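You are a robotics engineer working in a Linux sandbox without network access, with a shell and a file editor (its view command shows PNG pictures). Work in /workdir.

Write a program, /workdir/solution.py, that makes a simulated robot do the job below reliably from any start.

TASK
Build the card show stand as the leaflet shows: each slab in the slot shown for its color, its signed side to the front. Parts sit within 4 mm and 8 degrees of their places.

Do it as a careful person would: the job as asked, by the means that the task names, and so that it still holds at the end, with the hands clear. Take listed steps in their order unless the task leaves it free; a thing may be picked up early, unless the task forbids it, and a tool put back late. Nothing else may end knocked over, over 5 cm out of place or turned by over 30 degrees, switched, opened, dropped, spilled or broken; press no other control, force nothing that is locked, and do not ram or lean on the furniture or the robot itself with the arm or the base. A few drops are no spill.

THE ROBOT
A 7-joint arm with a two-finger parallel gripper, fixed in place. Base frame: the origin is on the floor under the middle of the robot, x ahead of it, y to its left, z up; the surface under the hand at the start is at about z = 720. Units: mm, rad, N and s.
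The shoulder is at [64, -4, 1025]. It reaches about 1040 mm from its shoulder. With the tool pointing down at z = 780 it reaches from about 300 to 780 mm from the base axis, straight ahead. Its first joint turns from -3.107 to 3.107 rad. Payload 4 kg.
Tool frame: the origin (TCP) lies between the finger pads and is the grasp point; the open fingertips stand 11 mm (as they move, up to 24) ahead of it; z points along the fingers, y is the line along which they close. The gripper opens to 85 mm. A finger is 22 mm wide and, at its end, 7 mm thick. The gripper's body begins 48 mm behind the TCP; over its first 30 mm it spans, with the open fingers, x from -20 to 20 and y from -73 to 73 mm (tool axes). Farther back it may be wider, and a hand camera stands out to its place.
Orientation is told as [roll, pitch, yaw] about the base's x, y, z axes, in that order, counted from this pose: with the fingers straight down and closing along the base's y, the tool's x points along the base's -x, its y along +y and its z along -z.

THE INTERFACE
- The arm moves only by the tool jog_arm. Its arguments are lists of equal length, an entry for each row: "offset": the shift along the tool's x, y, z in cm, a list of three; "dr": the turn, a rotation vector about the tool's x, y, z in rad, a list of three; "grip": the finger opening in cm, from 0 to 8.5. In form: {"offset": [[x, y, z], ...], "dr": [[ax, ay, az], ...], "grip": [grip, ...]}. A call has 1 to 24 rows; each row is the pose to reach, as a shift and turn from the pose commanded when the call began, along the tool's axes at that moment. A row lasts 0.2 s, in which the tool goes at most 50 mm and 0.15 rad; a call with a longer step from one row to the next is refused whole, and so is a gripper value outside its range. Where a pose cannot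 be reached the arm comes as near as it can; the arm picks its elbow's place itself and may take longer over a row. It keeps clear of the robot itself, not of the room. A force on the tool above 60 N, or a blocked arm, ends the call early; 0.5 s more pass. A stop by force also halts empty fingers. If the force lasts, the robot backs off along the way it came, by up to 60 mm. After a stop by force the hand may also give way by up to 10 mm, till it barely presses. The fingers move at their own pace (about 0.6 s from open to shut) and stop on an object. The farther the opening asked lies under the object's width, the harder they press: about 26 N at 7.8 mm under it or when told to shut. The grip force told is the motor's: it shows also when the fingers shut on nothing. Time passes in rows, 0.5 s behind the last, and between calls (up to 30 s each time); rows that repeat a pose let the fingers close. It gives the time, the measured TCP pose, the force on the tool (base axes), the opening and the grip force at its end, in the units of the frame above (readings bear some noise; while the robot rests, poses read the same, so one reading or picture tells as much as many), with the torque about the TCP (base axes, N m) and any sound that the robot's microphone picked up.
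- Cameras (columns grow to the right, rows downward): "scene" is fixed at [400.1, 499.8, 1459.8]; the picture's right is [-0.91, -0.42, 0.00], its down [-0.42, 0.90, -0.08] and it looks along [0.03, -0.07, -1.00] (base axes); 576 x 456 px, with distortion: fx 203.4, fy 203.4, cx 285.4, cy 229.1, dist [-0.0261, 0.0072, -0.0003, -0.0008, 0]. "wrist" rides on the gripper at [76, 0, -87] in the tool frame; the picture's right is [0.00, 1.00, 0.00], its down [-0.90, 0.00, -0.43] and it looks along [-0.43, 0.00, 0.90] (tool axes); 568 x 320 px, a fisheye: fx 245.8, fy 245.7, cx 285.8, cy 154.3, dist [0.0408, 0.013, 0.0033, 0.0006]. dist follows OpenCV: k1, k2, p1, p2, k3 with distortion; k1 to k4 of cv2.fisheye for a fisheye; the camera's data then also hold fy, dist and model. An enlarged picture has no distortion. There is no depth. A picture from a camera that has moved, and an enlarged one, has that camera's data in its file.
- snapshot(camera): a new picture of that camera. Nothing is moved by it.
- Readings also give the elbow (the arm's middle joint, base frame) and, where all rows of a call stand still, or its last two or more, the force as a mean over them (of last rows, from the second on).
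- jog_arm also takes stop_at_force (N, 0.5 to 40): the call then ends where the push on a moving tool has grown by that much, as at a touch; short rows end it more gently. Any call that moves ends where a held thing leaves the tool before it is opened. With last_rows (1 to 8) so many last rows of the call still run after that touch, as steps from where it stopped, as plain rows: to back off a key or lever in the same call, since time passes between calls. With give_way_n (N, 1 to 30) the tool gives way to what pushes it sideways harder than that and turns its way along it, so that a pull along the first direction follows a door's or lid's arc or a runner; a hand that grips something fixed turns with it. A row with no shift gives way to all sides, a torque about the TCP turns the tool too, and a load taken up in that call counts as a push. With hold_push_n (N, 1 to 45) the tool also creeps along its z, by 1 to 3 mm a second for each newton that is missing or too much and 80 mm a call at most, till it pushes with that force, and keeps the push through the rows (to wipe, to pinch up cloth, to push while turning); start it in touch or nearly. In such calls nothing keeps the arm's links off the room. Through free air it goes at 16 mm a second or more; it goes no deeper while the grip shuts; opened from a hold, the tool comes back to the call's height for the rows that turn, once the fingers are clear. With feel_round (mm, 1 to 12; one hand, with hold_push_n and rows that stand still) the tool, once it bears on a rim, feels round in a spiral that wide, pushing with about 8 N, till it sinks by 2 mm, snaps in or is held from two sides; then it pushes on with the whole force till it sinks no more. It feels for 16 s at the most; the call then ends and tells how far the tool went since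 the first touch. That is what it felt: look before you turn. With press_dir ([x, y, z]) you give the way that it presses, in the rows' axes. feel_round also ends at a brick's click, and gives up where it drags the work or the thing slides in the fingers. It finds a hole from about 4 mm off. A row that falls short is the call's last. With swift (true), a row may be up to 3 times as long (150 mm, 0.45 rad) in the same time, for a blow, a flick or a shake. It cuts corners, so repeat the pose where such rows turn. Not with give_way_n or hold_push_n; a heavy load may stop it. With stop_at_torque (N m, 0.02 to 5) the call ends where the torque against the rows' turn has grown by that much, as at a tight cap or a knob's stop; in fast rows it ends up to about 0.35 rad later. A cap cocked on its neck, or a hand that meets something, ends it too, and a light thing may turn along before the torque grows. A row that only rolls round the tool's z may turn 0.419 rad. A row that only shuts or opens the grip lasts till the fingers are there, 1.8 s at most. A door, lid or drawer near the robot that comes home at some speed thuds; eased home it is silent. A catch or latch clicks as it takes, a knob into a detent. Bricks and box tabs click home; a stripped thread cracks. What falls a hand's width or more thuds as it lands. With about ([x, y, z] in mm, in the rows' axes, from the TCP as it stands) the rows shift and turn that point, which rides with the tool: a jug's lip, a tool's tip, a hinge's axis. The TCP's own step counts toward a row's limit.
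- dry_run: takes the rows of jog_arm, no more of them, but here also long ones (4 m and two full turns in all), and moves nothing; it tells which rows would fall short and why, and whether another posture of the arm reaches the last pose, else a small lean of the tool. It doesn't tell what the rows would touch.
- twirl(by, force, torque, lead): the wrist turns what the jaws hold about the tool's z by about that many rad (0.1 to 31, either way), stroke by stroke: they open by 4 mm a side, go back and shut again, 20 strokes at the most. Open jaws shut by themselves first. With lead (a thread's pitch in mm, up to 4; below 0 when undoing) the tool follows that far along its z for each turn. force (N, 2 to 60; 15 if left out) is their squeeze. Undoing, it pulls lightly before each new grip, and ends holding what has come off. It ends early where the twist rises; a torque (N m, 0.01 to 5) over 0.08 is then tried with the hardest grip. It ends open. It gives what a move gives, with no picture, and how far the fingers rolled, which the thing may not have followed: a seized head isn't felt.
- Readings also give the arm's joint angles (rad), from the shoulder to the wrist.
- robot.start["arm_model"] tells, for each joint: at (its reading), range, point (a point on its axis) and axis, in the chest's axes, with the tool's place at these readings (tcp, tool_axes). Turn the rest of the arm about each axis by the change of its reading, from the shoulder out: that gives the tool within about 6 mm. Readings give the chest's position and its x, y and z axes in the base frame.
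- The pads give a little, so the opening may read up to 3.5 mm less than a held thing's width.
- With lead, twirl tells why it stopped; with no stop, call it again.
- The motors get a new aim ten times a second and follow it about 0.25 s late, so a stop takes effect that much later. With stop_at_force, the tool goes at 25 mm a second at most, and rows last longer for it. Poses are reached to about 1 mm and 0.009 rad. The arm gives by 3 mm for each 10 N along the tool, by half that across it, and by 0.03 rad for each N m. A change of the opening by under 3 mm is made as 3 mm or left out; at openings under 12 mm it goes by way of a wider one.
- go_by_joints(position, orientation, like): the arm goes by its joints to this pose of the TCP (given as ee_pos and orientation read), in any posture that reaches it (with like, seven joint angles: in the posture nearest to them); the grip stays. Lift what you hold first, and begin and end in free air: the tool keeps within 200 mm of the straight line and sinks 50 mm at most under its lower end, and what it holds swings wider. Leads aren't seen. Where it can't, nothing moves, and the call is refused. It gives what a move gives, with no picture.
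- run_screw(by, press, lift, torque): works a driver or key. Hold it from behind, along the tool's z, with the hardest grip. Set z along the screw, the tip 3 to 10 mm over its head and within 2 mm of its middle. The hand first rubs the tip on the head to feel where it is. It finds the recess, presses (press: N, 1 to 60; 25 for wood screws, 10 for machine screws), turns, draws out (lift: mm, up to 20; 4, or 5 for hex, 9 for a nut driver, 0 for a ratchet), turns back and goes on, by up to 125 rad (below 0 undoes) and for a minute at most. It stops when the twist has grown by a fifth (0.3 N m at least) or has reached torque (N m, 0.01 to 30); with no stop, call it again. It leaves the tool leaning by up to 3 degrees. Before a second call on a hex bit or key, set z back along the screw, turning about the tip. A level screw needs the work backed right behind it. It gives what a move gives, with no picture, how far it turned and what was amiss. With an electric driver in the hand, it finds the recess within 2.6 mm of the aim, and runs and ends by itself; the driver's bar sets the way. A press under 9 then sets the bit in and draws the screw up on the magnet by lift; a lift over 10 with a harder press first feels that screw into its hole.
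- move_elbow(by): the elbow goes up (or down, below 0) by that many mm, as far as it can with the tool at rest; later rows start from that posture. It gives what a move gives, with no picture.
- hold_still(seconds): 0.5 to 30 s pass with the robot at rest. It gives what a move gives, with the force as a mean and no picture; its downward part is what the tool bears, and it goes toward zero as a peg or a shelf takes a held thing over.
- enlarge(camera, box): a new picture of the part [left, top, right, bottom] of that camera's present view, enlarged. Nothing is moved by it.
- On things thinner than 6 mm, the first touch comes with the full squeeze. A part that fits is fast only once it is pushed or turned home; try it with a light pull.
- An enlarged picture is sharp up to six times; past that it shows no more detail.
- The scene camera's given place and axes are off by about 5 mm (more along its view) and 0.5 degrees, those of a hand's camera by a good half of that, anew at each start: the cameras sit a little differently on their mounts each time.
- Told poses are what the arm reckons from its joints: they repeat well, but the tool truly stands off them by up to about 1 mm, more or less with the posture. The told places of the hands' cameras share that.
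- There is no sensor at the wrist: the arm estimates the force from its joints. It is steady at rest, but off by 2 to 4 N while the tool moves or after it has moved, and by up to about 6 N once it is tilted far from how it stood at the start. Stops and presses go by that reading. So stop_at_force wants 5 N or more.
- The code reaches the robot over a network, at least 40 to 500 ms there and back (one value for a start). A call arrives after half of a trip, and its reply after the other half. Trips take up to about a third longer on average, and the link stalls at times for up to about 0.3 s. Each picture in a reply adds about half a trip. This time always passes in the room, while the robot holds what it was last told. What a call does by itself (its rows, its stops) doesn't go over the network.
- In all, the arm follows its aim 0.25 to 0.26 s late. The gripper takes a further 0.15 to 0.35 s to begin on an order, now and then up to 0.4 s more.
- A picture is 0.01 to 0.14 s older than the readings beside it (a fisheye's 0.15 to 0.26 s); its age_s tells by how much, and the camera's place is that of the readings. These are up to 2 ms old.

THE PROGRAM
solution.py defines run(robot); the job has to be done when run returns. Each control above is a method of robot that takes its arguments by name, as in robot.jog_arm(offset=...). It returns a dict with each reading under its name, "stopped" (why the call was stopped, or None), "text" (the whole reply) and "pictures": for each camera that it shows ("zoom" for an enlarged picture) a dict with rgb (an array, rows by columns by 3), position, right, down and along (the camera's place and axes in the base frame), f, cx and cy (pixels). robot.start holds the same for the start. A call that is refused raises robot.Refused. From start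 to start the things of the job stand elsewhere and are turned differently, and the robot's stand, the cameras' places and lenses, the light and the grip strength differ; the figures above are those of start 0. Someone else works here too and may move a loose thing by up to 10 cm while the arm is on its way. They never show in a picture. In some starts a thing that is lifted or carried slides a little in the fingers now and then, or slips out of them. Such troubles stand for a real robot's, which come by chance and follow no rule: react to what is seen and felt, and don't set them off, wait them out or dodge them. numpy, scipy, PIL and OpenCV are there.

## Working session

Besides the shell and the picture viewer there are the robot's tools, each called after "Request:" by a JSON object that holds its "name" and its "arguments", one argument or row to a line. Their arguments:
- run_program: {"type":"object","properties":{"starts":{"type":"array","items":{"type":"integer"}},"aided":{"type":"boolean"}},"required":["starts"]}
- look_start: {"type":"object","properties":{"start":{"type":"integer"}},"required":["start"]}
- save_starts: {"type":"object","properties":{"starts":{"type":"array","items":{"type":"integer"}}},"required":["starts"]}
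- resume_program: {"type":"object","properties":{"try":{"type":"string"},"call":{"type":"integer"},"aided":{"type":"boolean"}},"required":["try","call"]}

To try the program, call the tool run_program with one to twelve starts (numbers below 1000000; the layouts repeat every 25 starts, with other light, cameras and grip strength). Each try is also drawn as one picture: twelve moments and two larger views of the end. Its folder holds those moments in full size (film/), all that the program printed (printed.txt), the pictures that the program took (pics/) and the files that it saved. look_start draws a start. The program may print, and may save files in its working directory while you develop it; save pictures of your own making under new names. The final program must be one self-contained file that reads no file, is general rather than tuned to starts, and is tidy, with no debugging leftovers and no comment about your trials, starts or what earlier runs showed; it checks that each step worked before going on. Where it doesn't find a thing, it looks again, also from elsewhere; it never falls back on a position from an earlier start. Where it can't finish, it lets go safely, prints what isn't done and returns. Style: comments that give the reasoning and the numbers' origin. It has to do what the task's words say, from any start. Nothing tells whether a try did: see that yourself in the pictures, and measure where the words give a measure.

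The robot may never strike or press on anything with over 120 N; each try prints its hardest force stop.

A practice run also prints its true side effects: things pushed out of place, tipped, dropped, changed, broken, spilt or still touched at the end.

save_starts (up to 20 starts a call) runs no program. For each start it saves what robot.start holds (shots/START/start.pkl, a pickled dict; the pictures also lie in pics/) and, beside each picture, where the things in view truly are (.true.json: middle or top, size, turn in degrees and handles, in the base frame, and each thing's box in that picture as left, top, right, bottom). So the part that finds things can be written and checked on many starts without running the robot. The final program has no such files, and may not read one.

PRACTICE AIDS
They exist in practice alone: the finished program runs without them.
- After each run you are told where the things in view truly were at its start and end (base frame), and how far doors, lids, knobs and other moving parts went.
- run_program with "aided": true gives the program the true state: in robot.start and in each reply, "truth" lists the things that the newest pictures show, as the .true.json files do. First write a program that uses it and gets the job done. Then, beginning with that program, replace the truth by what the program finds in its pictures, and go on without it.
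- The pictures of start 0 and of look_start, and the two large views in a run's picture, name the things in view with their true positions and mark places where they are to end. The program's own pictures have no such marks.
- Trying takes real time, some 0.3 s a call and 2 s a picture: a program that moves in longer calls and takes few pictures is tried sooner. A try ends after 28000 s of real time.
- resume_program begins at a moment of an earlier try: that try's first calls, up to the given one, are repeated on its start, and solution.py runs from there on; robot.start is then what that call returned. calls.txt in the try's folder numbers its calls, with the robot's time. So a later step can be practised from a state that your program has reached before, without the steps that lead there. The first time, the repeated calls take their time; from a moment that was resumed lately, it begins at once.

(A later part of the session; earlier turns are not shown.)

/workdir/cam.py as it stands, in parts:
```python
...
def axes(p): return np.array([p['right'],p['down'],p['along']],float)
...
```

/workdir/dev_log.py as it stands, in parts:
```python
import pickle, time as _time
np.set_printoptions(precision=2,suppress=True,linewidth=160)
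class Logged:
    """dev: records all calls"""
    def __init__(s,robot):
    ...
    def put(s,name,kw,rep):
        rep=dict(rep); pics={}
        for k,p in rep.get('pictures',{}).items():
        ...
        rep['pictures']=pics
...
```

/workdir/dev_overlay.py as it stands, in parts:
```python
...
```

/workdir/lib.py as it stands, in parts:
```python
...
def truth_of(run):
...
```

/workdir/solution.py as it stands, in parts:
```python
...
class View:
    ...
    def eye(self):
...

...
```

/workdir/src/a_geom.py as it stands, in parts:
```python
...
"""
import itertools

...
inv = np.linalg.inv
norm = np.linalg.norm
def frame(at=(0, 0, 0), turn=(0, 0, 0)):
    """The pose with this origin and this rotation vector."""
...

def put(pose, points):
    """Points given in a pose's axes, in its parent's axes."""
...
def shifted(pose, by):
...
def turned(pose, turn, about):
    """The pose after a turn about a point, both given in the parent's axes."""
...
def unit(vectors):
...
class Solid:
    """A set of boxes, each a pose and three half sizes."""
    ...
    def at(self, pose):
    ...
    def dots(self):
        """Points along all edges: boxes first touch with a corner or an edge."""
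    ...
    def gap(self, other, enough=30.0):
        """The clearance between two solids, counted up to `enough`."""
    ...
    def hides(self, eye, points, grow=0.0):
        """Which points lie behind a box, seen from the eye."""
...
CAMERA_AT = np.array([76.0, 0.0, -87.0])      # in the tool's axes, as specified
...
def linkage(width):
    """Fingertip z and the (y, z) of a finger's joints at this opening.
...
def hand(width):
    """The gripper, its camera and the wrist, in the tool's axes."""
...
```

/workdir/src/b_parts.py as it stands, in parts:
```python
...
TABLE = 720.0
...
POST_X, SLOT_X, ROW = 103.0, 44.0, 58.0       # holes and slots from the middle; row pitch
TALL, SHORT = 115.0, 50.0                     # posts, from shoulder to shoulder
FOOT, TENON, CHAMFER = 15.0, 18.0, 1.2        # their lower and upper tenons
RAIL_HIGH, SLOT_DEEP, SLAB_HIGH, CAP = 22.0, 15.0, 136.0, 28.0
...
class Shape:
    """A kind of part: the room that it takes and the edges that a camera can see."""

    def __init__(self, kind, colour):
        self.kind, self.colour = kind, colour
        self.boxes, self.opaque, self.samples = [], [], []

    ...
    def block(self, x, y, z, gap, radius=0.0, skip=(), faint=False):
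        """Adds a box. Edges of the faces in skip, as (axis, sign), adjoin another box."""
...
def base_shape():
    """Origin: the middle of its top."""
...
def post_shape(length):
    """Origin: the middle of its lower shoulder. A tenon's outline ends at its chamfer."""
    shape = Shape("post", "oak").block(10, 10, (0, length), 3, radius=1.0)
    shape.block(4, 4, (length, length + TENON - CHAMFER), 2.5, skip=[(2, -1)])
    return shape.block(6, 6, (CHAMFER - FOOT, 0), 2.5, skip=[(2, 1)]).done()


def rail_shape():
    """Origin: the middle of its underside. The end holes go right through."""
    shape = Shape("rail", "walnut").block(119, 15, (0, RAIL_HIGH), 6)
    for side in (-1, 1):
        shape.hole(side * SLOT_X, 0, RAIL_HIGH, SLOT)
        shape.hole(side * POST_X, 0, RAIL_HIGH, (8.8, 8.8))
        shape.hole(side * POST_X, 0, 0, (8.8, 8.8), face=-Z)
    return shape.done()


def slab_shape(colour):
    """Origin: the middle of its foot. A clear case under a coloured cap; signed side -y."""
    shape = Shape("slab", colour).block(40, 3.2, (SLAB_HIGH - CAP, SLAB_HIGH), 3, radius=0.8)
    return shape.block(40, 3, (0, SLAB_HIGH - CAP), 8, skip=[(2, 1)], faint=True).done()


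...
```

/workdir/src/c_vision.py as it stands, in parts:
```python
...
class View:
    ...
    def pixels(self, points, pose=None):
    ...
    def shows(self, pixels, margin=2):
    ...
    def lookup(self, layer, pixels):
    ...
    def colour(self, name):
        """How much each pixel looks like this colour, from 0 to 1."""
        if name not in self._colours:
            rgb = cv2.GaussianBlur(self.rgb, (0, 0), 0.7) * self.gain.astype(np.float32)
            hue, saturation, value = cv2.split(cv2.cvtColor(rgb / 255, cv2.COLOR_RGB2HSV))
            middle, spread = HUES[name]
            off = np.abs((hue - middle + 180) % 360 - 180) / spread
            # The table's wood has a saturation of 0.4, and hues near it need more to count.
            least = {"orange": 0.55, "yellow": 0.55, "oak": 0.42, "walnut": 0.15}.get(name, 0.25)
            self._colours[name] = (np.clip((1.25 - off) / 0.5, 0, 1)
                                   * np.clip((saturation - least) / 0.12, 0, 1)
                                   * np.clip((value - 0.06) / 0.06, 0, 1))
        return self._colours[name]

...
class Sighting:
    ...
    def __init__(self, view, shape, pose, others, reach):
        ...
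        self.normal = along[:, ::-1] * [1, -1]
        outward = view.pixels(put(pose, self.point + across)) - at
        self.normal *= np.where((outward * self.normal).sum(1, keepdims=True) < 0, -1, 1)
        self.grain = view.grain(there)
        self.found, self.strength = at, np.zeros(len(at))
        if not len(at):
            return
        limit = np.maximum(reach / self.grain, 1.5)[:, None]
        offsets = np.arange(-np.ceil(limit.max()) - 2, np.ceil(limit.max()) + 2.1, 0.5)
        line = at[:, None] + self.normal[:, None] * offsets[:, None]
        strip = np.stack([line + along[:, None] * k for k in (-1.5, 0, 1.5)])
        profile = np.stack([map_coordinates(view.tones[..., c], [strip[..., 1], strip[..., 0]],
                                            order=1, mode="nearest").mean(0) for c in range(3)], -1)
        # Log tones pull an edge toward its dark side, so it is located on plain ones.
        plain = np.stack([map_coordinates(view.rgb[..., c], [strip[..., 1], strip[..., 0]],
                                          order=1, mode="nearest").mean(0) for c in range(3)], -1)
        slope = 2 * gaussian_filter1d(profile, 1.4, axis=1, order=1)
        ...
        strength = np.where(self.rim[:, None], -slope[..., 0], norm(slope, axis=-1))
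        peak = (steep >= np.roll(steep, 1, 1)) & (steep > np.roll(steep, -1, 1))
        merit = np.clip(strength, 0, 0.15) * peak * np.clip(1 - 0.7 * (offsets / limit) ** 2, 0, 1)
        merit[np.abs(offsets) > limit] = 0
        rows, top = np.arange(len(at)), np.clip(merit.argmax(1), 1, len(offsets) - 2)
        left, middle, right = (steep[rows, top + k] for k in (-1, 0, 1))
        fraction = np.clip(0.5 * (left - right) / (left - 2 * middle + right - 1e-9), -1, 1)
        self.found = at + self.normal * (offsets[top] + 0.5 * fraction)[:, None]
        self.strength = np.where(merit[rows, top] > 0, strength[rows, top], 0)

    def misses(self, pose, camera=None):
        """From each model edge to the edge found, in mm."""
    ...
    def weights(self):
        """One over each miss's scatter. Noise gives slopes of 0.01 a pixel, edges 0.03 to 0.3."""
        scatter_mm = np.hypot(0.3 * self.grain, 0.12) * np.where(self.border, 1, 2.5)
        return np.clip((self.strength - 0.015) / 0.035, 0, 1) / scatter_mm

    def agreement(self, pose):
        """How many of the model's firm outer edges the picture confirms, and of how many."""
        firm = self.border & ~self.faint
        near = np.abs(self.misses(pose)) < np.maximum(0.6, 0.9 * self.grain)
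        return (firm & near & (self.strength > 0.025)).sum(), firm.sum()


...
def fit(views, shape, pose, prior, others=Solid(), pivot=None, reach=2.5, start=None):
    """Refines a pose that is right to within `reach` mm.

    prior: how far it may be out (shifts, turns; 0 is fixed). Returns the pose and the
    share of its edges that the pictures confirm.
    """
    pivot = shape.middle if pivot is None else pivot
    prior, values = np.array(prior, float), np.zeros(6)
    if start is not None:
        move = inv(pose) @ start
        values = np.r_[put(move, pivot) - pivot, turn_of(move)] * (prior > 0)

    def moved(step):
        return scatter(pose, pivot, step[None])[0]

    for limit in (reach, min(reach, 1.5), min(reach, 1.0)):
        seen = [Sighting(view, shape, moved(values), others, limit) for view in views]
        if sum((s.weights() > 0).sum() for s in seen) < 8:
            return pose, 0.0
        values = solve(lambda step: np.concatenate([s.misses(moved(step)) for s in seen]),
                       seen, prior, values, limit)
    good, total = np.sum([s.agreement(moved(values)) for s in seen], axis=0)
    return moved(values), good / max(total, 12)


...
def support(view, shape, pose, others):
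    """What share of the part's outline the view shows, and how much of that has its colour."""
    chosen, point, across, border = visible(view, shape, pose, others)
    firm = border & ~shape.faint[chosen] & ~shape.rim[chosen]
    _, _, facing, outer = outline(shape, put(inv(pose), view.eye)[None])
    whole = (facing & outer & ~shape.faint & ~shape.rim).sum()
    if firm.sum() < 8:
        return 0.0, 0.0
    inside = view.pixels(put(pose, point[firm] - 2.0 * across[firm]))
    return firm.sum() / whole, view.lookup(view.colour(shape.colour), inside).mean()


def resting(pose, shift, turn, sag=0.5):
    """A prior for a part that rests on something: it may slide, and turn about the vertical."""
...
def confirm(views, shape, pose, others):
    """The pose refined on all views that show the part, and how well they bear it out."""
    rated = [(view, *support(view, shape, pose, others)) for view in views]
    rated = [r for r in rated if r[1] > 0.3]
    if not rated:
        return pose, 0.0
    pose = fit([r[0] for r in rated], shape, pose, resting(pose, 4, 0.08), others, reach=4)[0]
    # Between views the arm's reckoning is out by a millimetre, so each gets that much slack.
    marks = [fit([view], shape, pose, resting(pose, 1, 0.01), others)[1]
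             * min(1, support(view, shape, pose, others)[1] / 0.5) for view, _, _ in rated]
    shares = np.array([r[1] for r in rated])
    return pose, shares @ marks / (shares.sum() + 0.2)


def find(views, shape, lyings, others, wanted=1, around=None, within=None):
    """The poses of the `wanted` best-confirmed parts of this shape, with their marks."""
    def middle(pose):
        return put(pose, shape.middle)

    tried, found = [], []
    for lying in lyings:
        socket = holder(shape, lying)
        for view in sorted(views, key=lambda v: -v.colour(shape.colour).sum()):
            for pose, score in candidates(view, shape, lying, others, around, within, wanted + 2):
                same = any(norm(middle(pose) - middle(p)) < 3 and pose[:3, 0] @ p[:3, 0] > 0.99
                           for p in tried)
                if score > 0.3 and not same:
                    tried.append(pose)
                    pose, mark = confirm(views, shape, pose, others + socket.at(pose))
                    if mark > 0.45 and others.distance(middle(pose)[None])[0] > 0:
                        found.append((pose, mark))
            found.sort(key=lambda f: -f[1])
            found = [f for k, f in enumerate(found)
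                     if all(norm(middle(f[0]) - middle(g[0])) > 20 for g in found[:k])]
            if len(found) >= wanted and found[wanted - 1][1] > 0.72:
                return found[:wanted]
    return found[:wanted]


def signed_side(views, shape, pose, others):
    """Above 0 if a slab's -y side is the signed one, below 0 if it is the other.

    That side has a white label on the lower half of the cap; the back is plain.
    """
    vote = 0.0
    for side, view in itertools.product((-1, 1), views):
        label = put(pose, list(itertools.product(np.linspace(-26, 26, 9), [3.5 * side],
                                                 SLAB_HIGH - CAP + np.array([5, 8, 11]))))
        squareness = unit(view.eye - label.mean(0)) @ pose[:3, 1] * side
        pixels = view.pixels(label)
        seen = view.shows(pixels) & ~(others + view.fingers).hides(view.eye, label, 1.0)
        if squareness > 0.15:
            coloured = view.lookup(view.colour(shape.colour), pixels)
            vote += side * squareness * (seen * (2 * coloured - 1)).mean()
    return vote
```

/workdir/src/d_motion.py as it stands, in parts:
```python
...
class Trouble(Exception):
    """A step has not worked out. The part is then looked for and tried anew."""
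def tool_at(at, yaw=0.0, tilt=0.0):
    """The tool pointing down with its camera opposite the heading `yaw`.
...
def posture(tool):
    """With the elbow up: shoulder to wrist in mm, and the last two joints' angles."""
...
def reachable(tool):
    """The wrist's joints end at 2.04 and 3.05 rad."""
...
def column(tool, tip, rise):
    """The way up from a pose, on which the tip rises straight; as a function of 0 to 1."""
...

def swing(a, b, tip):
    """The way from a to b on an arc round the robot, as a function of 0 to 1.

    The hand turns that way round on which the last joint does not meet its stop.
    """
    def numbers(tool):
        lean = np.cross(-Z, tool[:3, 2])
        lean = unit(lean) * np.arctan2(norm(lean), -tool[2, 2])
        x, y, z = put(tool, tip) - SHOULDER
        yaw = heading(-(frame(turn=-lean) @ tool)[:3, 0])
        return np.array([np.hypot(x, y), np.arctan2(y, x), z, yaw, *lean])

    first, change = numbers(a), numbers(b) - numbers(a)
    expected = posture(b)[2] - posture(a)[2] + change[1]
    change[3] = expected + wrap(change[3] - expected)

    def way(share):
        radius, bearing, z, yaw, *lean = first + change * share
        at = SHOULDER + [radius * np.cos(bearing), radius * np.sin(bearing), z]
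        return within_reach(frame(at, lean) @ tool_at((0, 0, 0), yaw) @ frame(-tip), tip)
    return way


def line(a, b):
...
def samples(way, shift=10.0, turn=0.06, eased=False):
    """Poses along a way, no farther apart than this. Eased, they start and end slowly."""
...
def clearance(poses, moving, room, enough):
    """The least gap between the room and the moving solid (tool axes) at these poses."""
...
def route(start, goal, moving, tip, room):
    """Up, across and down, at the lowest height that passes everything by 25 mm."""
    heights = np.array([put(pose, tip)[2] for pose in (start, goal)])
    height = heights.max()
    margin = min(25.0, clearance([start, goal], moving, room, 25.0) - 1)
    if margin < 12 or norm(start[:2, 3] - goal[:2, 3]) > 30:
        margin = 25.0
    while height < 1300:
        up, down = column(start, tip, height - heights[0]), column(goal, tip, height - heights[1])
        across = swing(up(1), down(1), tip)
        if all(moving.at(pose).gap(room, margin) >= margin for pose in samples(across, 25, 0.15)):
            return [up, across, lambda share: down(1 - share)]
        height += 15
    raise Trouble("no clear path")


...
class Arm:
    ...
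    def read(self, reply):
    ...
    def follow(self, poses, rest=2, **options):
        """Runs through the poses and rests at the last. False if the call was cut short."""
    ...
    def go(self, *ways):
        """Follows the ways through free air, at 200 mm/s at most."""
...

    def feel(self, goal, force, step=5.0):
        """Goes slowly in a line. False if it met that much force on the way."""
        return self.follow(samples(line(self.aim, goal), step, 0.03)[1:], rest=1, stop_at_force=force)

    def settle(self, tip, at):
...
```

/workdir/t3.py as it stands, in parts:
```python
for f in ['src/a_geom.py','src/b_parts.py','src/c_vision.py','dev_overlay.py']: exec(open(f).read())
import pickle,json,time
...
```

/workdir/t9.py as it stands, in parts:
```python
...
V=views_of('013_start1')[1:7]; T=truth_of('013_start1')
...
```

View /workdir/pics/m.png

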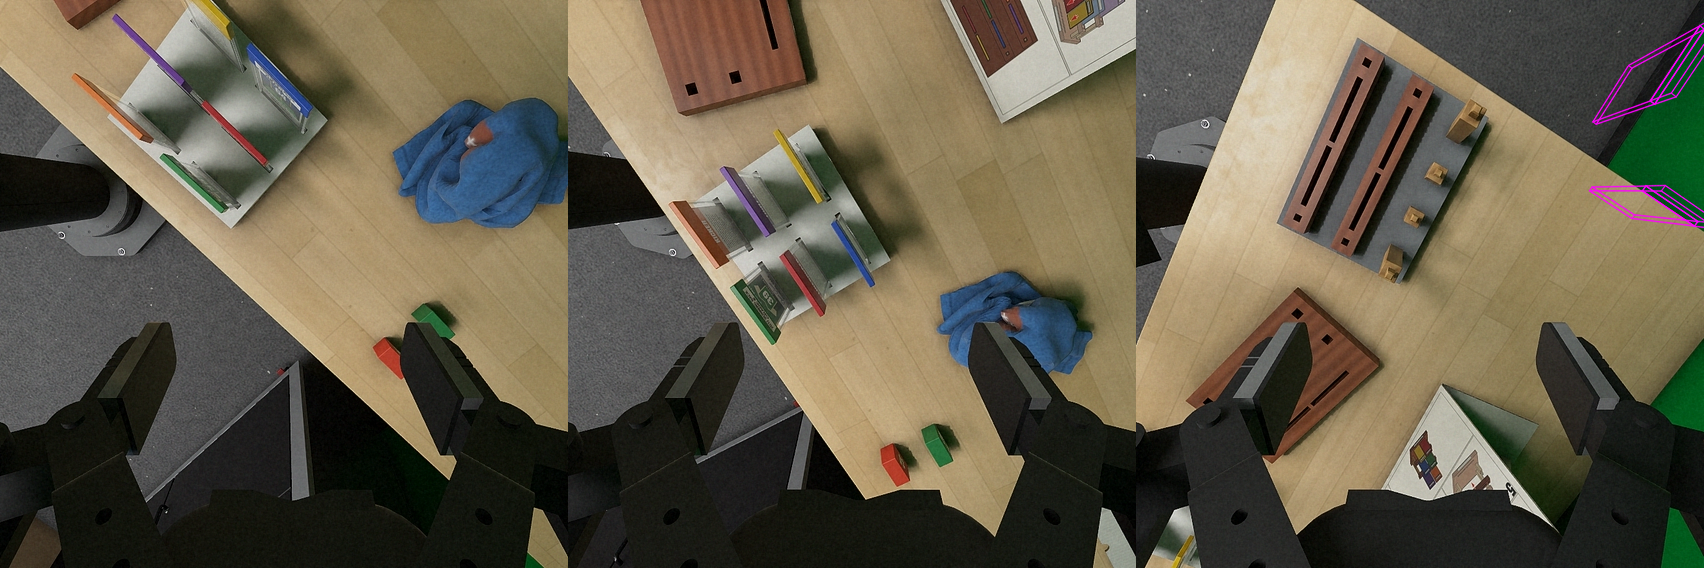

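```bash
cd /workdir; python3 - <<'E'
s=open('src/c_vision.py').read()
s=s.replace('''    """What share of the part's outline the view shows, and how much of that has its colour."""''','''    """What share of the part's outline the view shows, and how well its colour ends there."""''')
s=s.replace('''    inside = view.pixels(put(pose, point[firm] - 2.0 * across[firm]))
    return firm.sum() / whole, view.lookup(view.colour(shape.colour), inside).mean()''','''    inside, outside = (view.lookup(view.colour(shape.colour),
                                   view.pixels(put(pose, point[firm] + off * across[firm])))
                       for off in (-2.5, 4.0))
    return firm.sum() / whole, np.clip(inside - outside, 0, 1).mean()''')
s=s.replace('''    marks = [fit([view], shape, pose, resting(pose, 1, 0.01), others)[1]
             * min(1, support(view, shape, pose, others)[1] / 0.5) for view, _, _ in rated]
    shares = np.array([r[1] for r in rated])
    return pose, shares @ marks / (shares.sum() + 0.2)''','''    marks = []
    for view, _, _ in rated:
        own, mark = fit([view], shape, pose, resting(pose, 1, 0.01), others)
        marks.append(mark * min(1, support(view, shape, own, others)[1] / 0.4))
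    # What only one view shows, or only in part, counts less.
    shares = np.array([r[1] for r in rated])
    return pose, shares @ marks / (shares.sum() + 0.4)''')
s=s.replace("found[wanted - 1][1] > 0.72","found[wanted - 1][1] > 0.68")
s=s.replace('''        self.strength = np.where(merit[rows, top] > 0, strength[rows, top], 0)
''','''        # The picture's grain, as the slope in the calmer stretches of the same line.
        calm = np.percentile(norm(slope, axis=-1), 25, axis=1)
        self.strength = np.where(merit[rows, top] > 0, strength[rows, top] - 1.5 * calm, 0)
''')
s=s.replace("offsets = np.arange(-np.ceil(limit.max()) - 2, np.ceil(limit.max()) + 2.1, 0.5)","span = max(np.ceil(limit.max()) + 2, 8)\n        offsets = np.arange(-span, span + 0.1, 0.5)")
s=s.replace("np.clip((self.strength - 0.015) / 0.035, 0, 1)","np.clip((self.strength - 0.008) / 0.035, 0, 1)").replace("(self.strength > 0.025)","(self.strength > 0.018)")
s=s.replace('''        if squareness > 0.15:''','''        if squareness > 0.35:''')
open('src/c_vision.py','w').write(s)
E
sed -i 's/st>.025/st>.018/' dev_overlay.py
cat >> t9.py <<'E'
v=V[1]; q=confirm(V,sh,p,Solid())[0]; u=v.pixels(put(q,np.array([[0,0,136],[20,0,136],[0,-3,125],[0,3,125]]))); rgb=v.lookup(cv2.GaussianBlur(v.rgb,(0,0),.7),u); print(rgb, cv2.cvtColor(rgb[None]/255,cv2.COLOR_RGB2HSV), v.lookup(v.colour('green'),u))
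E
python3 t9.py; python3 t7.py 013_start3 013_start32 013_start59 & python3 t7.py 013_start1 013_start4 > /tmp/o2; wait; cat /tmp/o2
```

```text
[(array([543.,   8.]), np.float64(0.51)), (array([563.,  -6.]), np.float64(0.32)), (array([525.,  25.]), np.float64(0.3))] (np.float64(1.0), np.float32(0.8050156))
[(array([ 819., -130.]), np.float64(0.45)), (array([544.,  -1.]), np.float64(0.44)), (array([794., -94.]), np.float64(0.35))] (np.float64(1.0), np.float32(0.3181466))
[(array([903., 117.]), np.float64(0.8)), (array([881., 130.]), np.float64(0.4)), (array([565., -31.]), np.float64(0.27))] (np.float64(0.3974358974358974), np.float32(0.4481084))
(array([[ -0.73,  -0.69,   0.  , 547.16],
       [  0.69,  -0.73,   0.  ,   6.94],
       [ -0.  ,   0.  ,   1.  , 725.32],
       [  0.  ,   0.  ,   0.  ,   1.  ]]), np.float64(0.7571895050412466))
[(array([546.23,   6.26, 725.17]), np.float64(0.5834113393617286))]
[[ 86.13 135.84  92.19]
 [106.93 146.87 111.47]
 [ 65.5   75.44  54.95]
 [ 84.55 135.54  92.12]] [[[127.31   0.37   0.53]
  [126.82   0.27   0.58]
  [ 89.1    0.27   0.3 ]
  [128.91   0.38   0.53]]] [0.87 0.16 0.   0.96]
013_start3
   displa 3(0.90) dy-0 | slotte 3(0.77) | slotte 2(0.74) | tall p 2(0.72) | tall p 3(0.69) | short  2(0.70) | short  3(0.57) | red 2(0.80) | yellow 2(0.75) | green 2(0.81) | blue 1(0.79) | orange 2(0.84) | purple 2(0.79) 25s
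   votes [-0.0, 0.0, 0.0, -0.0, -0.0, -0.0]
013_start32
   displa 1(0.89) dy0 | slotte 1(0.86) | slotte 1(0.80) | tall p 2(0.77) | tall p 2(0.72) | short  1(0.70) | short  1(0.64) | red 0(0.73) | yellow 1(0.81) | green 0(0.86) | blue 1(0.80) | orange 1(0.86) | purple 1(0.80) 20s
   votes [0.39, 0.0, 0.0, 0.37, -0.0, 0.11]
013_start59
   displa 2(0.89) dy0 | slotte 2(0.78) | slotte 2(0.76) | tall p 2(0.73) | tall p 2(0.73) | short  2(0.68) | short  3(0.62) | red 1(0.73) | yellow 2(0.83) | green 1(0.85) | blue 1(0.76) | orange 1(0.86) | purple 2(0.74) 30s
   votes [-0.0, 0.0, 0.0, -0.0, -0.0, -0.0]
013_start1
   displa 2(0.89) dy0 | slotte 2(0.79) | slotte 3(0.78) | tall p 2(0.75) | short  2(0.66) | short  2(0.62) | red 1(0.87) | yellow 2(0.79) | green 1(0.58) | blue 2(0.82) | orange 1(0.86) | purple 6(0.52) 34s
   votes [-0.31, 0.0, 0.68, -0.0, 0.55, -0.37]
013_start4
   displa 5(0.87) dy0 | slotte 5(0.86) | slotte 4(0.84) | tall p 5(0.78) | tall p 3(0.75) | short  4(0.63) | short  4(0.57) | red 3(0.80) | yellow 4(0.81) | green 3(0.83) | blue 4(0.73) | orange 5(0.77) | purple 3(0.72) 20s
   votes [0.39, 0.0, 0.0, 0.51, -0.0, 0.39]
```

```bash
cd /workdir; python3 - <<'E'
s=open('src/c_vision.py').read()
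s=s.replace('''least = {"orange": 0.55, "yellow": 0.55, "oak": 0.42, "walnut": 0.15}.get(name, 0.25)''','''least = {"orange": 0.52, "yellow": 0.52, "oak": 0.42, "walnut": 0.15}.get(name, 0.17)''')
s=s.replace('''        """How many of the model's firm outer edges the picture confirms, and of how many."""
        firm = self.border & ~self.faint
        near = np.abs(self.misses(pose)) < np.maximum(0.6, 0.9 * self.grain)
        return (firm & near & (self.strength > 0.018)).sum(), firm.sum()''','''        """How much of the model's firm outline the picture confirms, and of how much."""
        firm = (self.border & ~self.faint) * np.sqrt(self.share)
        near = np.abs(self.misses(pose)) < np.maximum(0.6, 0.9 * self.grain)
        return firm @ (near & (self.strength > 0.018)), firm.sum()''')
s=s.replace("good / max(total, 12)","good / max(total, 6)")
a=s.index("def signed_side")
s=s[:a]+'''def signed_side(view, shape, pose, others):
    """1 if a slab's -y side is the signed one, -1 if the other is, 0 if the view can't tell.

    That side has a white label on the lower half of the cap; the back is plain. The label's
    place is compared with the band above it, so that glare on the cap does not deceive.
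    """
    pose, mark = fit([view], shape, pose, [2, 1, 0.5, 0.02, 0.002, 0.03], others, np.zeros(3))
    squareness = unit(view.eye - put(pose, Z * SLAB_HIGH)) @ pose[:3, 1]
    side = int(np.sign(squareness))
    spots = put(pose, list(itertools.product(np.linspace(-26, 26, 14), [3.5 * side],
                                             SLAB_HIGH - CAP + np.array([7, 11, 23]))))
    pixels = view.pixels(spots)
    seen = view.shows(pixels) & ~(others + view.fingers).hides(view.eye, spots, 1.0)
    seen = seen.reshape(-1, 3).all(1)
    if mark < 0.5 or abs(squareness) < 0.35 or seen.sum() < 7:
        return 0
    hues = view.lookup(view.tones, pixels)[:, 1:].reshape(-1, 3, 2)[seen]
    band = np.median(hues[:, 2], axis=0)
    left = np.median(hues[:, :2] @ band) / (band @ band)      # the share of the colour left
    return side if left > 0.72 else -side if left < 0.5 else 0
'''
open('src/c_vision.py','w').write(s)
s=open('src/b_parts.py').read()
s=s.replace('''    def __init__(self, kind, colour):
        self.kind, self.colour = kind, colour
''','''    def __init__(self, kind, colour, width=0.0, depth=0.0, tip=0.0):
        """width: between the fingers. depth: of its joint. tip: the z that enters first."""
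        self.kind, self.colour = kind, colour
        self.width, self.depth, self.tip = width, depth, Z * tip
''')
s=s.replace('Shape("post", "oak")','Shape("post", "oak", 20, FOOT, -FOOT)').replace('Shape("rail", "walnut")','Shape("rail", "walnut", 30, TENON)').replace('shape = Shape("slab", colour).block(','shape = Shape("slab", colour, 6.5, SLOT_DEEP)\n    shape.block(')
s+='''

class Part:
    """One thing of the kit. place: where it belongs, in the base's axes."""

    def __init__(self, name, shape, place, carrier=None):
        self.name, self.shape, self.place, self.carrier = name, shape, frame(place), carrier
        self.pose = None          # where it was last seen
        self.built = False
        self.side_known = shape.kind != "slab"

    def solid(self):
        return self.shape.solid.at(self.pose)

    def target(self):
        """Where it belongs in the room, going by the part that carries it."""
        return self.carrier.pose @ inv(self.carrier.place) @ self.place


def kit():
    """The base, and the other parts in the order of the leaflet's steps."""
    base = Part("base", base_shape(), (0, 0, 0))
    parts, carriers = [], []
    for size, level, length, y in (("tall", "top", TALL, ROW), ("short", "middle", SHORT, 0)):
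        post = post_shape(length)
        parts += [Part(f"{side} {size} post", post, (x, y, 0), base)
                  for side, x in (("left", -POST_X), ("right", POST_X))]
        parts.append(Part(f"{level} rail", parts[2].shape if carriers else rail_shape(),
                          (0, y, length), base))
        carriers.append((parts[-1], y, length + RAIL_HIGH))
    # The leaflet's colour key, from the back row to the front row, left to right.
    key = (("orange", "purple"), ("green", "blue"), ("red", "yellow"))
    for colours, (carrier, y, top) in zip(key, carriers + [(base, -ROW, 0)]):
        parts += [Part(f"{colour} slab", slab_shape(colour), (x, y, top - SLOT_DEEP), carrier)
                  for colour, x in zip(colours, (-SLOT_X, SLOT_X))]
    return base, parts
'''
open('src/b_parts.py','w').write(s)
s=open('src/d_motion.py').read()
s=s.replace('''    def feel(self, goal, force, step=5.0):
        """Goes slowly in a line. False if it met that much force on the way."""
        return self.follow(samples(line(self.aim, goal), step, 0.03)[1:], rest=1, stop_at_force=force)
''','''    def feel(self, way, force, step=5.0):
        """Follows a way slowly. False if it met that much force."""
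        return self.follow(samples(way, step, 0.03)[1:], rest=1, stop_at_force=force)
''')
s=s.replace('''def swing(a, b, tip):''','''def backward(way):
    return lambda share: way(1 - share)


def swing(a, b, tip):''')
s=s.replace("return [up, across, lambda share: down(1 - share)]","return [up, across, backward(down)]")
s=s.replace('''    margin = min(25.0, clearance([start, goal], moving, room, 25.0) - 1)
    if margin < 12 or norm(start[:2, 3] - goal[:2, 3]) > 30:
        margin = 25.0
''','''    margin = 25.0
''')
open('src/d_motion.py','w').write(s)
E
cat > src/e_plan.py <<'E'


# ----------------------------------------------------------------------------
# Choosing grasps. A part is always gripped across its own y; a grasp is the
# tool's pose in the part's axes. Each choice has a cost, and the least wins.
# ----------------------------------------------------------------------------
PLAY = 20.0               # the fingers come to a part this much wider than it is
LOOK_RISE = 65.0          # from this far above a grasp the fingers are clear of the part
LIFT_OUT = 28.0           # the rack's slots, the deepest, hold 22 mm
HOVER = 10.0              # over a joint's mouth for the last look
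STRADDLE = 12.0           # the opening that leaves a slab free but within 1.2 degrees
LEAST_GAP = 3.0           # the hand's model is good to about 2 mm


def fingertip(width):
    return Z * linkage(width)[0]


def spins(shape):
    """The turns about its own z that leave a part looking the same."""
    count = {"post": 4, "rail": 2}.get(shape.kind, 1)
    return [frame(turn=Z * 2 * np.pi * k / count) for k in range(count)]


def strain(*tools):
    """A cost for coming near the arm's limits; infinite beyond them."""
    if not all(reachable(tool) for tool in tools):
        return np.inf
    far, bend, roll = np.abs([posture(tool) for tool in tools]).max(0)
    return max(0, far - 700) / 80 + 2 * max(0, bend - 1.8) + 2 * max(0, roll - 2.7)


def squeeze(*sweeps):
    """A cost for passing closer than 8 mm; infinite under LEAST_GAP."""
    least = 8.0
    for way, moving, room in sweeps:
        for pose in samples(way, 12.0, 0.1):
            solid = moving.at(pose)
            least = min(least, solid.gap(room, least), solid.dots()[:, 2].min() - TABLE + 2)
            if least < LEAST_GAP:
                return np.inf
    return 0.08 * (8 - least)


def cheapest(options):
    """Of (rough cost, function that gives the full cost and a result), the best result.

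    The full cost takes long to work out, and is never below the rough one.
    """
    best = (np.inf, None)
    for rough, work_out in sorted(options, key=lambda option: option[0]):
        if rough >= best[0]:
            break
        cost, result = work_out()
        if rough + cost < best[0]:
            best = (rough + cost, result)
    return best


def standing_grasps(shape):
    """Grasps from above, with their costs. Tilts are for reach and to pass other parts."""
    tip = fingertip(shape.width)[2]
    # How far the fingertips reach down over the part: 29 mm of a post's body, a slab's
    # whole cap, and most of a rail. A shallower hold on a rail lifts the knuckles.
    overlaps = {"post": {29: 0}, "slab": {CAP: 0}, "rail": {15: 0, 12: 0.2, 9: 0.4}}[shape.kind]
    top = shape.high[2] - (TENON - CHAMFER if shape.kind == "post" else 0)
    for (overlap, cost), yaw, tilt in itertools.product(overlaps.items(), (0, np.pi),
                                                        np.arange(-7, 8) / 10):
        pads = tip - 12           # the hand tilts about the middle of what the pads cover
        grasp = tool_at(Z * (top - overlap + 12), yaw, tilt) @ frame(-Z * pads)
        # With the camera tilted too steeply over the part, its foot is out of sight.
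        yield cost + abs(tilt) + 1.5 * max(0, tilt - 0.25), grasp


class Placing:
    """A way to put a held part in: turned by `spin` and leaning to the front by `roll`.

    The rows of the stand are 58 mm apart and the hand's knuckles stand out by 62 mm,
    so a part in front of a higher one has to go in leaning.
    """

    def __init__(self, part, spin, roll):
        self.part, self.spin, self.roll = part, spin, roll
        shape = part.shape
        # A leaning rail goes on only as far as the 0.8 mm of play in its holes allows.
        self.depth = shape.depth
        if shape.kind == "rail" and roll:
            self.depth = min(shape.depth, CHAMFER + 0.8 / abs(roll))
        self.opening = STRADDLE if shape.kind == "slab" else shape.width + (6 if roll else 14)
        self.last_roll = 0.0

    def pose(self, depth):
        """The part's pose when it is this deep in its joint (below 0: over it)."""
        shape, target = self.part.shape, self.part.target()
        pose = shifted(target, Z * (shape.depth - depth))
        about = put(pose, shape.tip + Z * max(depth, 0) / 2)
        return turned(pose, target[:3, 0] * self.roll, about) @ self.spin

    def parting(self, grasp):
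        """The tool's pose from which it goes straight up after letting go.

        A slab left leaning by over 2.5 degrees would fall against the side of its slot. So
        the parted fingers slide up to its last 7 mm and guide its top over the slot.
        """
        if self.part.shape.kind != "slab":
            return self.pose(self.depth) @ grasp
        target = self.part.target()
        tool, top = target @ grasp, put(target, Z * (SLAB_HIGH - 7))
        tool = shifted(tool, Z * (top - put(tool, fingertip(STRADDLE)))[2])
        return turned(tool, target[:3, 0] * self.last_roll, top)


def placings(part, grasp, room):
    """The options for putting in a part that is held like this, for `cheapest`."""
    shape = part.shape
    # A slab's slot lets it lean by 0.1 rad; a post has next to no play.
    rolls = {"post": [0], "rail": [0, 0.04, -0.04, 0.1, 0.12, 0.14, 0.17],
             "slab": [0, 0.03, -0.03, 0.06, -0.06, 0.08]}[shape.kind]
    tip = put(inv(grasp), shape.tip)
    loaded = hand(shape.width) + shape.solid.at(inv(grasp))

    def work_out(placing, seat, hover):
        opened = hand(placing.opening)
        cost = squeeze((line(seat, hover), opened, room))
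        if cost == np.inf:
            return cost, None
        best = (np.inf, 0.0)
        for placing.last_roll in (0, 0.09, -0.09, 0.17) if shape.kind == "slab" else [0]:
            parting = placing.parting(grasp)
            more = abs(placing.last_roll) + strain(parting)
            if more < best[0]:
                more += squeeze((line(seat, parting), opened, room),
                                (column(parting, fingertip(placing.opening), 110), opened, room))
                best = min(best, (more, placing.last_roll))
        placing.last_roll = best[1]
        # A neighbour right under the camera hides the slot.
        hidden = room.hides(put(hover, CAMERA_AT), put(hover, tip[None]) + Z * 5)[0]
        cost = max(cost, best[0], squeeze((column(hover, tip, 160), loaded, room)))
        return cost + 0.4 * hidden, placing

    for spin, roll in itertools.product(spins(shape), rolls):
        placing = Placing(part, spin, roll)
        seat, hover = placing.pose(placing.depth) @ grasp, placing.pose(-HOVER) @ grasp
        yield 3 * abs(roll) + strain(seat, hover), functools.partial(work_out, placing, seat, hover)


def plan_grasp(part, room):
    """The grasp that serves best both where the part is and where it goes.

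    Returns the part's pose, named so that the grasp fits it, and the grasp.
    """
    shape, width = part.shape, part.shape.width

    def work_out(pose, grasp, options):
        cost, placing = cheapest(options)
        if placing is None:
            return cost, None
        tool, loaded = pose @ grasp, hand(width) + shape.solid.at(inv(grasp))
        tip = put(inv(grasp), shape.tip)
        cost += squeeze((column(tool, fingertip(width + PLAY), 130), hand(width + PLAY), room),
                        (column(shifted(tool, Z * LIFT_OUT), tip, 130), loaded, room))
        return cost - min(option[0] for option in options), (pose, grasp)

    choices = []
    for spin, (cost, grasp) in itertools.product(spins(shape)[:2 if shape.kind == "post" else 1],
                                                 standing_grasps(shape)):
        tool = part.pose @ spin @ grasp
        cost += strain(tool, shifted(tool, Z * LIFT_OUT))
        if cost < np.inf:
            options = list(placings(part, grasp, room))
            choices.append((cost + min(option[0] for option in options),
                            functools.partial(work_out, part.pose @ spin, grasp, options)))
    result = cheapest(choices)[1]
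    if result is None:
        raise Trouble(f"no grasp on the {part.name} serves")
    return result
E
sed -i 's/^import itertools/import functools\nimport itertools/' src/a_geom.py
cat > t10.py <<'E'
exec(open('lib.py').read())
def setup(s):
    T=truth_of('start%d'%s); base,parts=kit()
    P=lambda t,z: frame((*t['centre'][:2],z),Z*np.radians(t['yaw']))
    base.pose=P([t for t in T if t['name']=='display base'][0],744); base.built=True
    g=lambda n:[t for t in T if t['name']==n]
    for p,t in zip(parts[:6],g('tall post')+g('slotted rail')[:1]+g('short post')+g('slotted rail')[1:]): p.pose=P(t,740)
    sl=g('autograph slab')
    for p,k in zip(parts[6:],[4,0,2,3,5,1]): p.pose=P(sl[k],726)
    return base,parts
def trial(base,parts):
    out=[]; t0=time.time()
    for p in parts:
        room=sum([q.solid() for q in [base]+parts if q is not p],Solid())
        try:
            pose,G=plan_grasp(p,room); c,pl=cheapest(placings(p,G,room))
            tilt=np.arcsin(G[2,0]); out.append('%s t%.1f r%.2f/%.2f z%.0f c%.1f'%(p.name[:1]+p.shape.kind[0],tilt,pl.roll,pl.last_roll,G[2,3],c))
        except Trouble as e: out.append('**%s FAIL**'%p.name)
        p.pose=p.target(); p.built=True
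    return ' | '.join(out)+' %.0fs'%(time.time()-t0)
if __name__=='__main__':
  for s in map(int,sys.argv[1:]): print(s,trial(*setup(s)),flush=True)
E
python3 t10.py 0 1 2 3 4 5 > /tmp/o1 & python3 t10.py 6 7 8 9 10 11 > /tmp/o2; wait; cat /tmp/o1 /tmp/o2
```

```text
0 lp t-0.0 r0.00/0.00 z110 c0.0 | rp t-0.0 r0.00/0.00 z110 c0.0 | tr t-0.0 r0.00/0.00 z31 c0.0 | lp t-0.4 r0.00/0.00 z44 c0.0 | rp t-0.2 r0.00/0.00 z45 c0.0 | mr t-0.0 r0.17/0.00 z37 c0.9 | os t-0.0 r0.00/0.00 z132 c0.0 | ps t-0.0 r0.00/0.00 z132 c0.0 | gs t-0.0 r0.08/0.09 z132 c0.4 | bs t-0.0 r0.08/0.09 z132 c0.4 | rs t-0.0 r0.08/0.17 z132 c0.5 | ys t-0.0 r0.08/0.17 z132 c0.5 34s
1 lp t-0.0 r0.00/0.00 z110 c0.0 | rp t0.1 r0.00/0.00 z110 c0.0 | tr t-0.0 r0.00/0.00 z31 c0.0 | lp t-0.2 r0.00/0.00 z45 c0.0 | rp t-0.2 r0.00/0.00 z45 c0.0 | mr t-0.0 r0.17/0.00 z37 c0.9 | os t-0.0 r0.00/0.00 z132 c0.0 | ps t-0.0 r0.00/0.00 z132 c0.0 | gs t-0.0 r0.08/0.09 z132 c0.4 | bs t-0.0 r0.08/0.09 z132 c0.4 | rs t-0.0 r0.08/0.17 z132 c0.5 | ys t-0.0 r0.08/0.17 z132 c0.5 30s
2 lp t-0.0 r0.00/0.00 z110 c0.0 | rp t-0.0 r0.00/0.00 z110 c0.0 | tr t-0.0 r0.00/0.00 z31 c0.0 | lp t-0.2 r0.00/0.00 z45 c0.0 | rp t-0.2 r0.00/0.00 z45 c0.0 | mr t-0.0 r0.17/0.00 z37 c0.9 | os t-0.0 r0.00/0.00 z132 c0.0 | ps t-0.0 r0.00/0.00 z132 c0.0 | gs t-0.0 r0.08/0.09 z132 c0.4 | bs t-0.2 r0.08/0.09 z132 c0.5 | rs t-0.0 r0.08/0.17 z132 c0.5 | ys t-0.0 r0.08/0.17 z132 c0.5 31s
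3 lp t-0.0 r0.00/0.00 z110 c0.0 | rp t-0.1 r0.00/0.00 z110 c0.0 | tr t-0.0 r0.00/0.00 z31 c0.0 | lp t-0.2 r0.00/0.00 z45 c0.0 | rp t-0.2 r0.00/0.00 z45 c0.0 | mr t-0.0 r0.17/0.00 z37 c0.9 | os t-0.0 r0.00/0.00 z132 c0.0 | ps t-0.0 r0.00/0.00 z132 c0.0 | gs t-0.0 r0.08/0.09 z132 c0.4 | bs t-0.0 r0.08/0.09 z132 c0.4 | rs t-0.0 r0.08/0.17 z132 c0.5 | ys t-0.0 r0.08/0.17 z132 c0.5 28s
4 lp t0.1 r0.00/0.00 z110 c0.0 | rp t-0.3 r0.00/0.00 z110 c0.0 | tr t-0.0 r0.00/0.00 z31 c0.0 | lp t-0.3 r0.00/0.00 z45 c0.0 | rp t-0.2 r0.00/0.00 z45 c0.3 | mr t-0.0 r0.17/0.00 z37 c0.9 | os t-0.0 r0.00/0.00 z132 c0.0 | ps t0.2 r0.00/0.00 z132 c0.0 | gs t-0.0 r0.08/0.09 z132 c0.4 | bs t-0.5 r0.08/0.17 z131 c0.7 | rs t-0.0 r0.08/0.17 z132 c0.5 | **yellow slab FAIL** 19s
5 lp t-0.0 r0.00/0.00 z110 c0.0 | rp t-0.0 r0.00/0.00 z110 c0.0 | tr t-0.0 r0.00/0.00 z31 c0.0 | lp t-0.2 r0.00/0.00 z45 c0.0 | rp t-0.2 r0.00/0.00 z45 c0.0 | mr t-0.0 r0.17/0.00 z37 c0.9 | os t-0.0 r0.00/0.00 z132 c0.0 | ps t-0.0 r0.00/0.00 z132 c0.0 | gs t-0.0 r0.08/0.09 z132 c0.4 | bs t-0.0 r0.08/0.09 z132 c0.4 | rs t-0.0 r0.08/0.17 z132 c0.5 | ys t-0.0 r0.08/0.17 z132 c0.5 32s
6 lp t-0.0 r0.00/0.00 z110 c0.0 | rp t0.1 r0.00/0.00 z110 c0.0 | tr t-0.0 r0.00/0.00 z31 c0.0 | lp t-0.2 r0.00/0.00 z45 c0.0 | rp t-0.2 r0.00/0.00 z45 c0.0 | mr t-0.0 r0.17/0.00 z37 c0.9 | os t-0.0 r0.00/0.00 z132 c0.0 | ps t-0.0 r0.00/0.00 z132 c0.0 | gs t-0.0 r0.08/0.09 z132 c0.4 | bs t-0.0 r0.08/0.09 z132 c0.4 | rs t-0.0 r0.08/0.17 z132 c0.5 | ys t-0.0 r0.08/0.17 z132 c0.5 30s
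7 lp t-0.0 r0.00/0.00 z110 c0.0 | rp t-0.2 r0.00/0.00 z110 c0.0 | tr t-0.0 r0.04/0.00 z31 c0.2 | lp t-0.4 r0.00/0.00 z44 c0.1 | rp t-0.2 r0.00/0.00 z45 c0.0 | mr t-0.0 r0.17/0.00 z37 c0.9 | os t-0.2 r0.08/0.09 z132 c0.3 | ps t-0.4 r0.06/0.09 z131 c0.3 | gs t-0.0 r0.08/0.09 z132 c0.4 | bs t-0.3 r0.08/0.17 z132 c0.6 | rs t-0.0 r0.08/0.17 z132 c0.5 | ys t-0.0 r0.08/0.17 z132 c0.5 28s
8 lp t-0.0 r0.00/0.00 z110 c0.0 | rp t-0.1 r0.00/0.00 z110 c0.0 | tr t-0.0 r0.00/0.00 z31 c0.0 | lp t-0.2 r0.00/0.00 z45 c0.0 | rp t-0.2 r0.00/0.00 z45 c0.0 | mr t-0.0 r0.17/0.00 z37 c0.9 | os t-0.0 r0.00/0.00 z132 c0.0 | ps t-0.0 r0.00/0.00 z132 c0.0 | gs t-0.0 r0.08/0.09 z132 c0.4 | bs t-0.0 r0.08/0.09 z132 c0.4 | rs t-0.0 r0.08/0.17 z132 c0.5 | ys t-0.0 r0.08/0.17 z132 c0.5 25s
9 lp t-0.0 r0.00/0.00 z110 c0.0 | rp t-0.1 r0.00/0.00 z110 c0.0 | tr t-0.0 r0.00/0.00 z31 c0.0 | lp t-0.2 r0.00/0.00 z45 c0.0 | rp t-0.5 r0.00/0.00 z44 c0.0 | mr t-0.0 r0.17/0.00 z37 c0.9 | os t-0.0 r0.00/0.00 z132 c0.0 | ps t-0.0 r0.00/0.00 z132 c0.0 | gs t-0.0 r0.08/0.09 z132 c0.4 | bs t-0.0 r0.08/0.09 z132 c0.4 | rs t-0.0 r0.08/0.17 z132 c0.5 | ys t-0.0 r0.08/0.17 z132 c0.5 34s
10 lp t-0.0 r0.00/0.00 z110 c0.0 | rp t0.1 r0.00/0.00 z110 c0.0 | tr t-0.0 r0.00/0.00 z31 c0.0 | lp t-0.4 r0.00/0.00 z44 c0.0 | rp t-0.2 r0.00/0.00 z45 c0.0 | mr t-0.0 r0.17/0.00 z37 c0.9 | os t-0.0 r0.00/0.00 z132 c0.0 | ps t-0.0 r0.00/0.00 z132 c0.0 | gs t-0.0 r0.08/0.09 z132 c0.4 | bs t-0.0 r0.08/0.09 z132 c0.4 | rs t-0.0 r0.08/0.17 z132 c0.5 | ys t-0.0 r0.08/0.17 z132 c0.5 33s
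11 lp t-0.0 r0.00/0.00 z110 c0.0 | rp t0.1 r0.00/0.00 z110 c0.0 | tr t-0.0 r0.00/0.00 z31 c0.0 | lp t-0.2 r0.00/0.00 z45 c0.0 | rp t-0.2 r0.00/0.00 z45 c0.0 | mr t-0.0 r0.17/0.00 z37 c0.9 | os t-0.0 r0.00/0.00 z132 c0.0 | ps t-0.0 r0.00/0.00 z132 c0.0 | gs t-0.0 r0.08/0.09 z132 c0.4 | bs t-0.0 r0.08/0.09 z132 c0.4 | rs t-0.0 r0.08/0.17 z132 c0.5 | ys t-0.0 r0.08/0.17 z132 c0.5 32s
```

```bash
cd /workdir; cat > t11.py <<'E'
exec(open('lib.py').read())
base,parts=kit(); base.pose=frame((0,0,744))
for p in parts: p.pose=p.target()
for idx,name in ((8,'middle'),(10,'front')):
  p=parts[idx]; room=sum([q.solid() for q in [base]+parts[:idx]],Solid())
  for tilt in (0,-.4):
    print(name,'tilt',tilt,'cols: depth 15 roll 0,.03,.06,.08 | depth 8 roll 0,.03,.06,.08,.12')
    for ov in (8,12,16,22,28):
        G=tool_at(Z*(136-ov+12),0,tilt)@frame(-Z*(fingertip(6.5)[2]-12)); r=[]
        for d,rolls in ((15,(0,.03,.06,.08)),(8,(0,.03,.06,.08,.12))):
            for roll in rolls:
                pl=Placing(p,np.eye(4),roll); r.append(min(hand(12).at(pl.pose(dd)@G).gap(room) for dd in (d,d-10,d-20,d-30)))
        print('  ov',ov,np.round(r,1))
p=parts[5]; room=sum([q.solid() for q in [base]+parts[:5]],Solid())
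for ov in (6,9,12):
    G=tool_at(Z*(22-ov+12),0,0)@frame(-Z*(fingertip(30)[2]-12))
    print('rail ov',ov,[(roll,round(Placing(p,np.eye(4),roll).depth,1),*[round(hand(w).at(Placing(p,np.eye(4),roll).pose(Placing(p,np.eye(4),roll).depth)@G).gap(room),1) for w in (30,36)]) for roll in (.06,.1,.14,.17,.2)])
print([np.round(np.hstack(linkage(w)),1) for w in (6,12,30)])
E
python3 t11.py | sed 's/np.float64//g'
```

```text
middle tilt 0 cols: depth 15 roll 0,.03,.06,.08 | depth 8 roll 0,.03,.06,.08,.12
  ov 8 [ 1.5  7.3 13.2 17.1  5.3 11.  16.8 20.6 28.4]
  ov 12 [-0.6  5.2 11.  15.   3.2  8.9 14.6 18.5 26.3]
  ov 16 [-2.8  3.   8.9 12.8  1.   6.7 12.5 16.3 24.1]
  ov 22 [-6.  -0.2  5.6  9.6 -2.2  3.5  9.2 13.1 20.9]
  ov 28 [-5.4 -1.8  2.5  6.5 -5.5  0.2  6.   9.8 17.6]
middle tilt -0.4 cols: depth 15 roll 0,.03,.06,.08 | depth 8 roll 0,.03,.06,.08,.12
  ov 8 [-3.1  1.5  7.3 11.2 -0.2  5.4 11.1 14.9 22.6]
  ov 12 [-5.  -0.5  5.2  9.1 -2.   3.2  8.8 12.6 20.3]
  ov 16 [-5.8 -2.2  3.2  7.1 -3.5  0.9  6.6 10.4 18.1]
  ov 22 [-5.7 -3.   2.2  6.  -5.9 -2.1  3.6  7.4 15.1]
  ov 28 [-5.9 -3.   1.8  5.5 -5.9 -2.7  2.   5.8 13.4]
front tilt 0 cols: depth 15 roll 0,.03,.06,.08 | depth 8 roll 0,.03,.06,.08,.12
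  ov 8 [-2.2  3.7  9.8 13.8  1.5  7.4 13.4 17.4 25.4]
  ov 12 [-4.4  1.6  7.6 11.7 -0.6  5.3 11.2 15.2 23.2]
  ov 16 [-5.4 -0.6  5.5  9.5 -2.8  3.1  9.  13.  21. ]
  ov 22 [-4.6 -2.1  2.8  6.8 -6.  -0.1  5.8  9.8 17.8]
  ov 28 [-4.4 -3.   2.4  6.3 -5.4 -1.7  2.7  6.8 15. ]
front tilt -0.4 cols: depth 15 roll 0,.03,.06,.08 | depth 8 roll 0,.03,.06,.08,.12
  ov 8 [-5.9 -1.8  4.1  8.1 -3.1  1.6  7.5 11.4 19.4]
  ov 12 [-5.9 -2.   2.8  6.8 -5.  -0.4  5.4  9.3 17.3]
  ov 16 [-5.6 -3.2  2.5  6.5 -5.8 -2.2  3.4  7.4 15.4]
  ov 22 [-5.9 -3.2  2.2  6.  -5.7 -3.   2.4  6.3 14.1]
  ov 28 [-5.9 -3.   1.8  5.5 -5.9 -3.1  2.   5.8 13.4]
rail ov 6 [(0.06, 14.5, (-5.3), (-5.3)), (0.1, 9.2, (0.0), (-2.1)), (0.14, 6.9, (4.1), (1.9)), (0.17, 5.9, (6.9), (4.5)), (0.2, 5.2, (9.5), (7.0))]
rail ov 9 [(0.06, 14.5, (-5.5), (-6.4)), (0.1, 9.2, (-1.2), (-3.1)), (0.14, 6.9, (2.9), (0.8)), (0.17, 5.9, (5.7), (3.5)), (0.2, 5.2, (8.3), (6.0))]
rail ov 12 [(0.06, 14.5, (-5.6), (-7.0)), (0.1, 9.2, (-2.4), (-4.1)), (0.14, 6.9, (1.7), (-0.2)), (0.17, 5.9, (4.5), (2.4)), (0.2, 5.2, (7.1), (4.9))]
[array([ 24.4,  56.3, -64.9,  28.7, -26.6,  10.7, -20.1]), array([ 24.5,  57.2, -66.3,  31.7, -26.5,  13.7, -20. ]), array([ 23.7,  59.6, -70.7,  40.7, -27.3,  22.7, -20.8])]
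```

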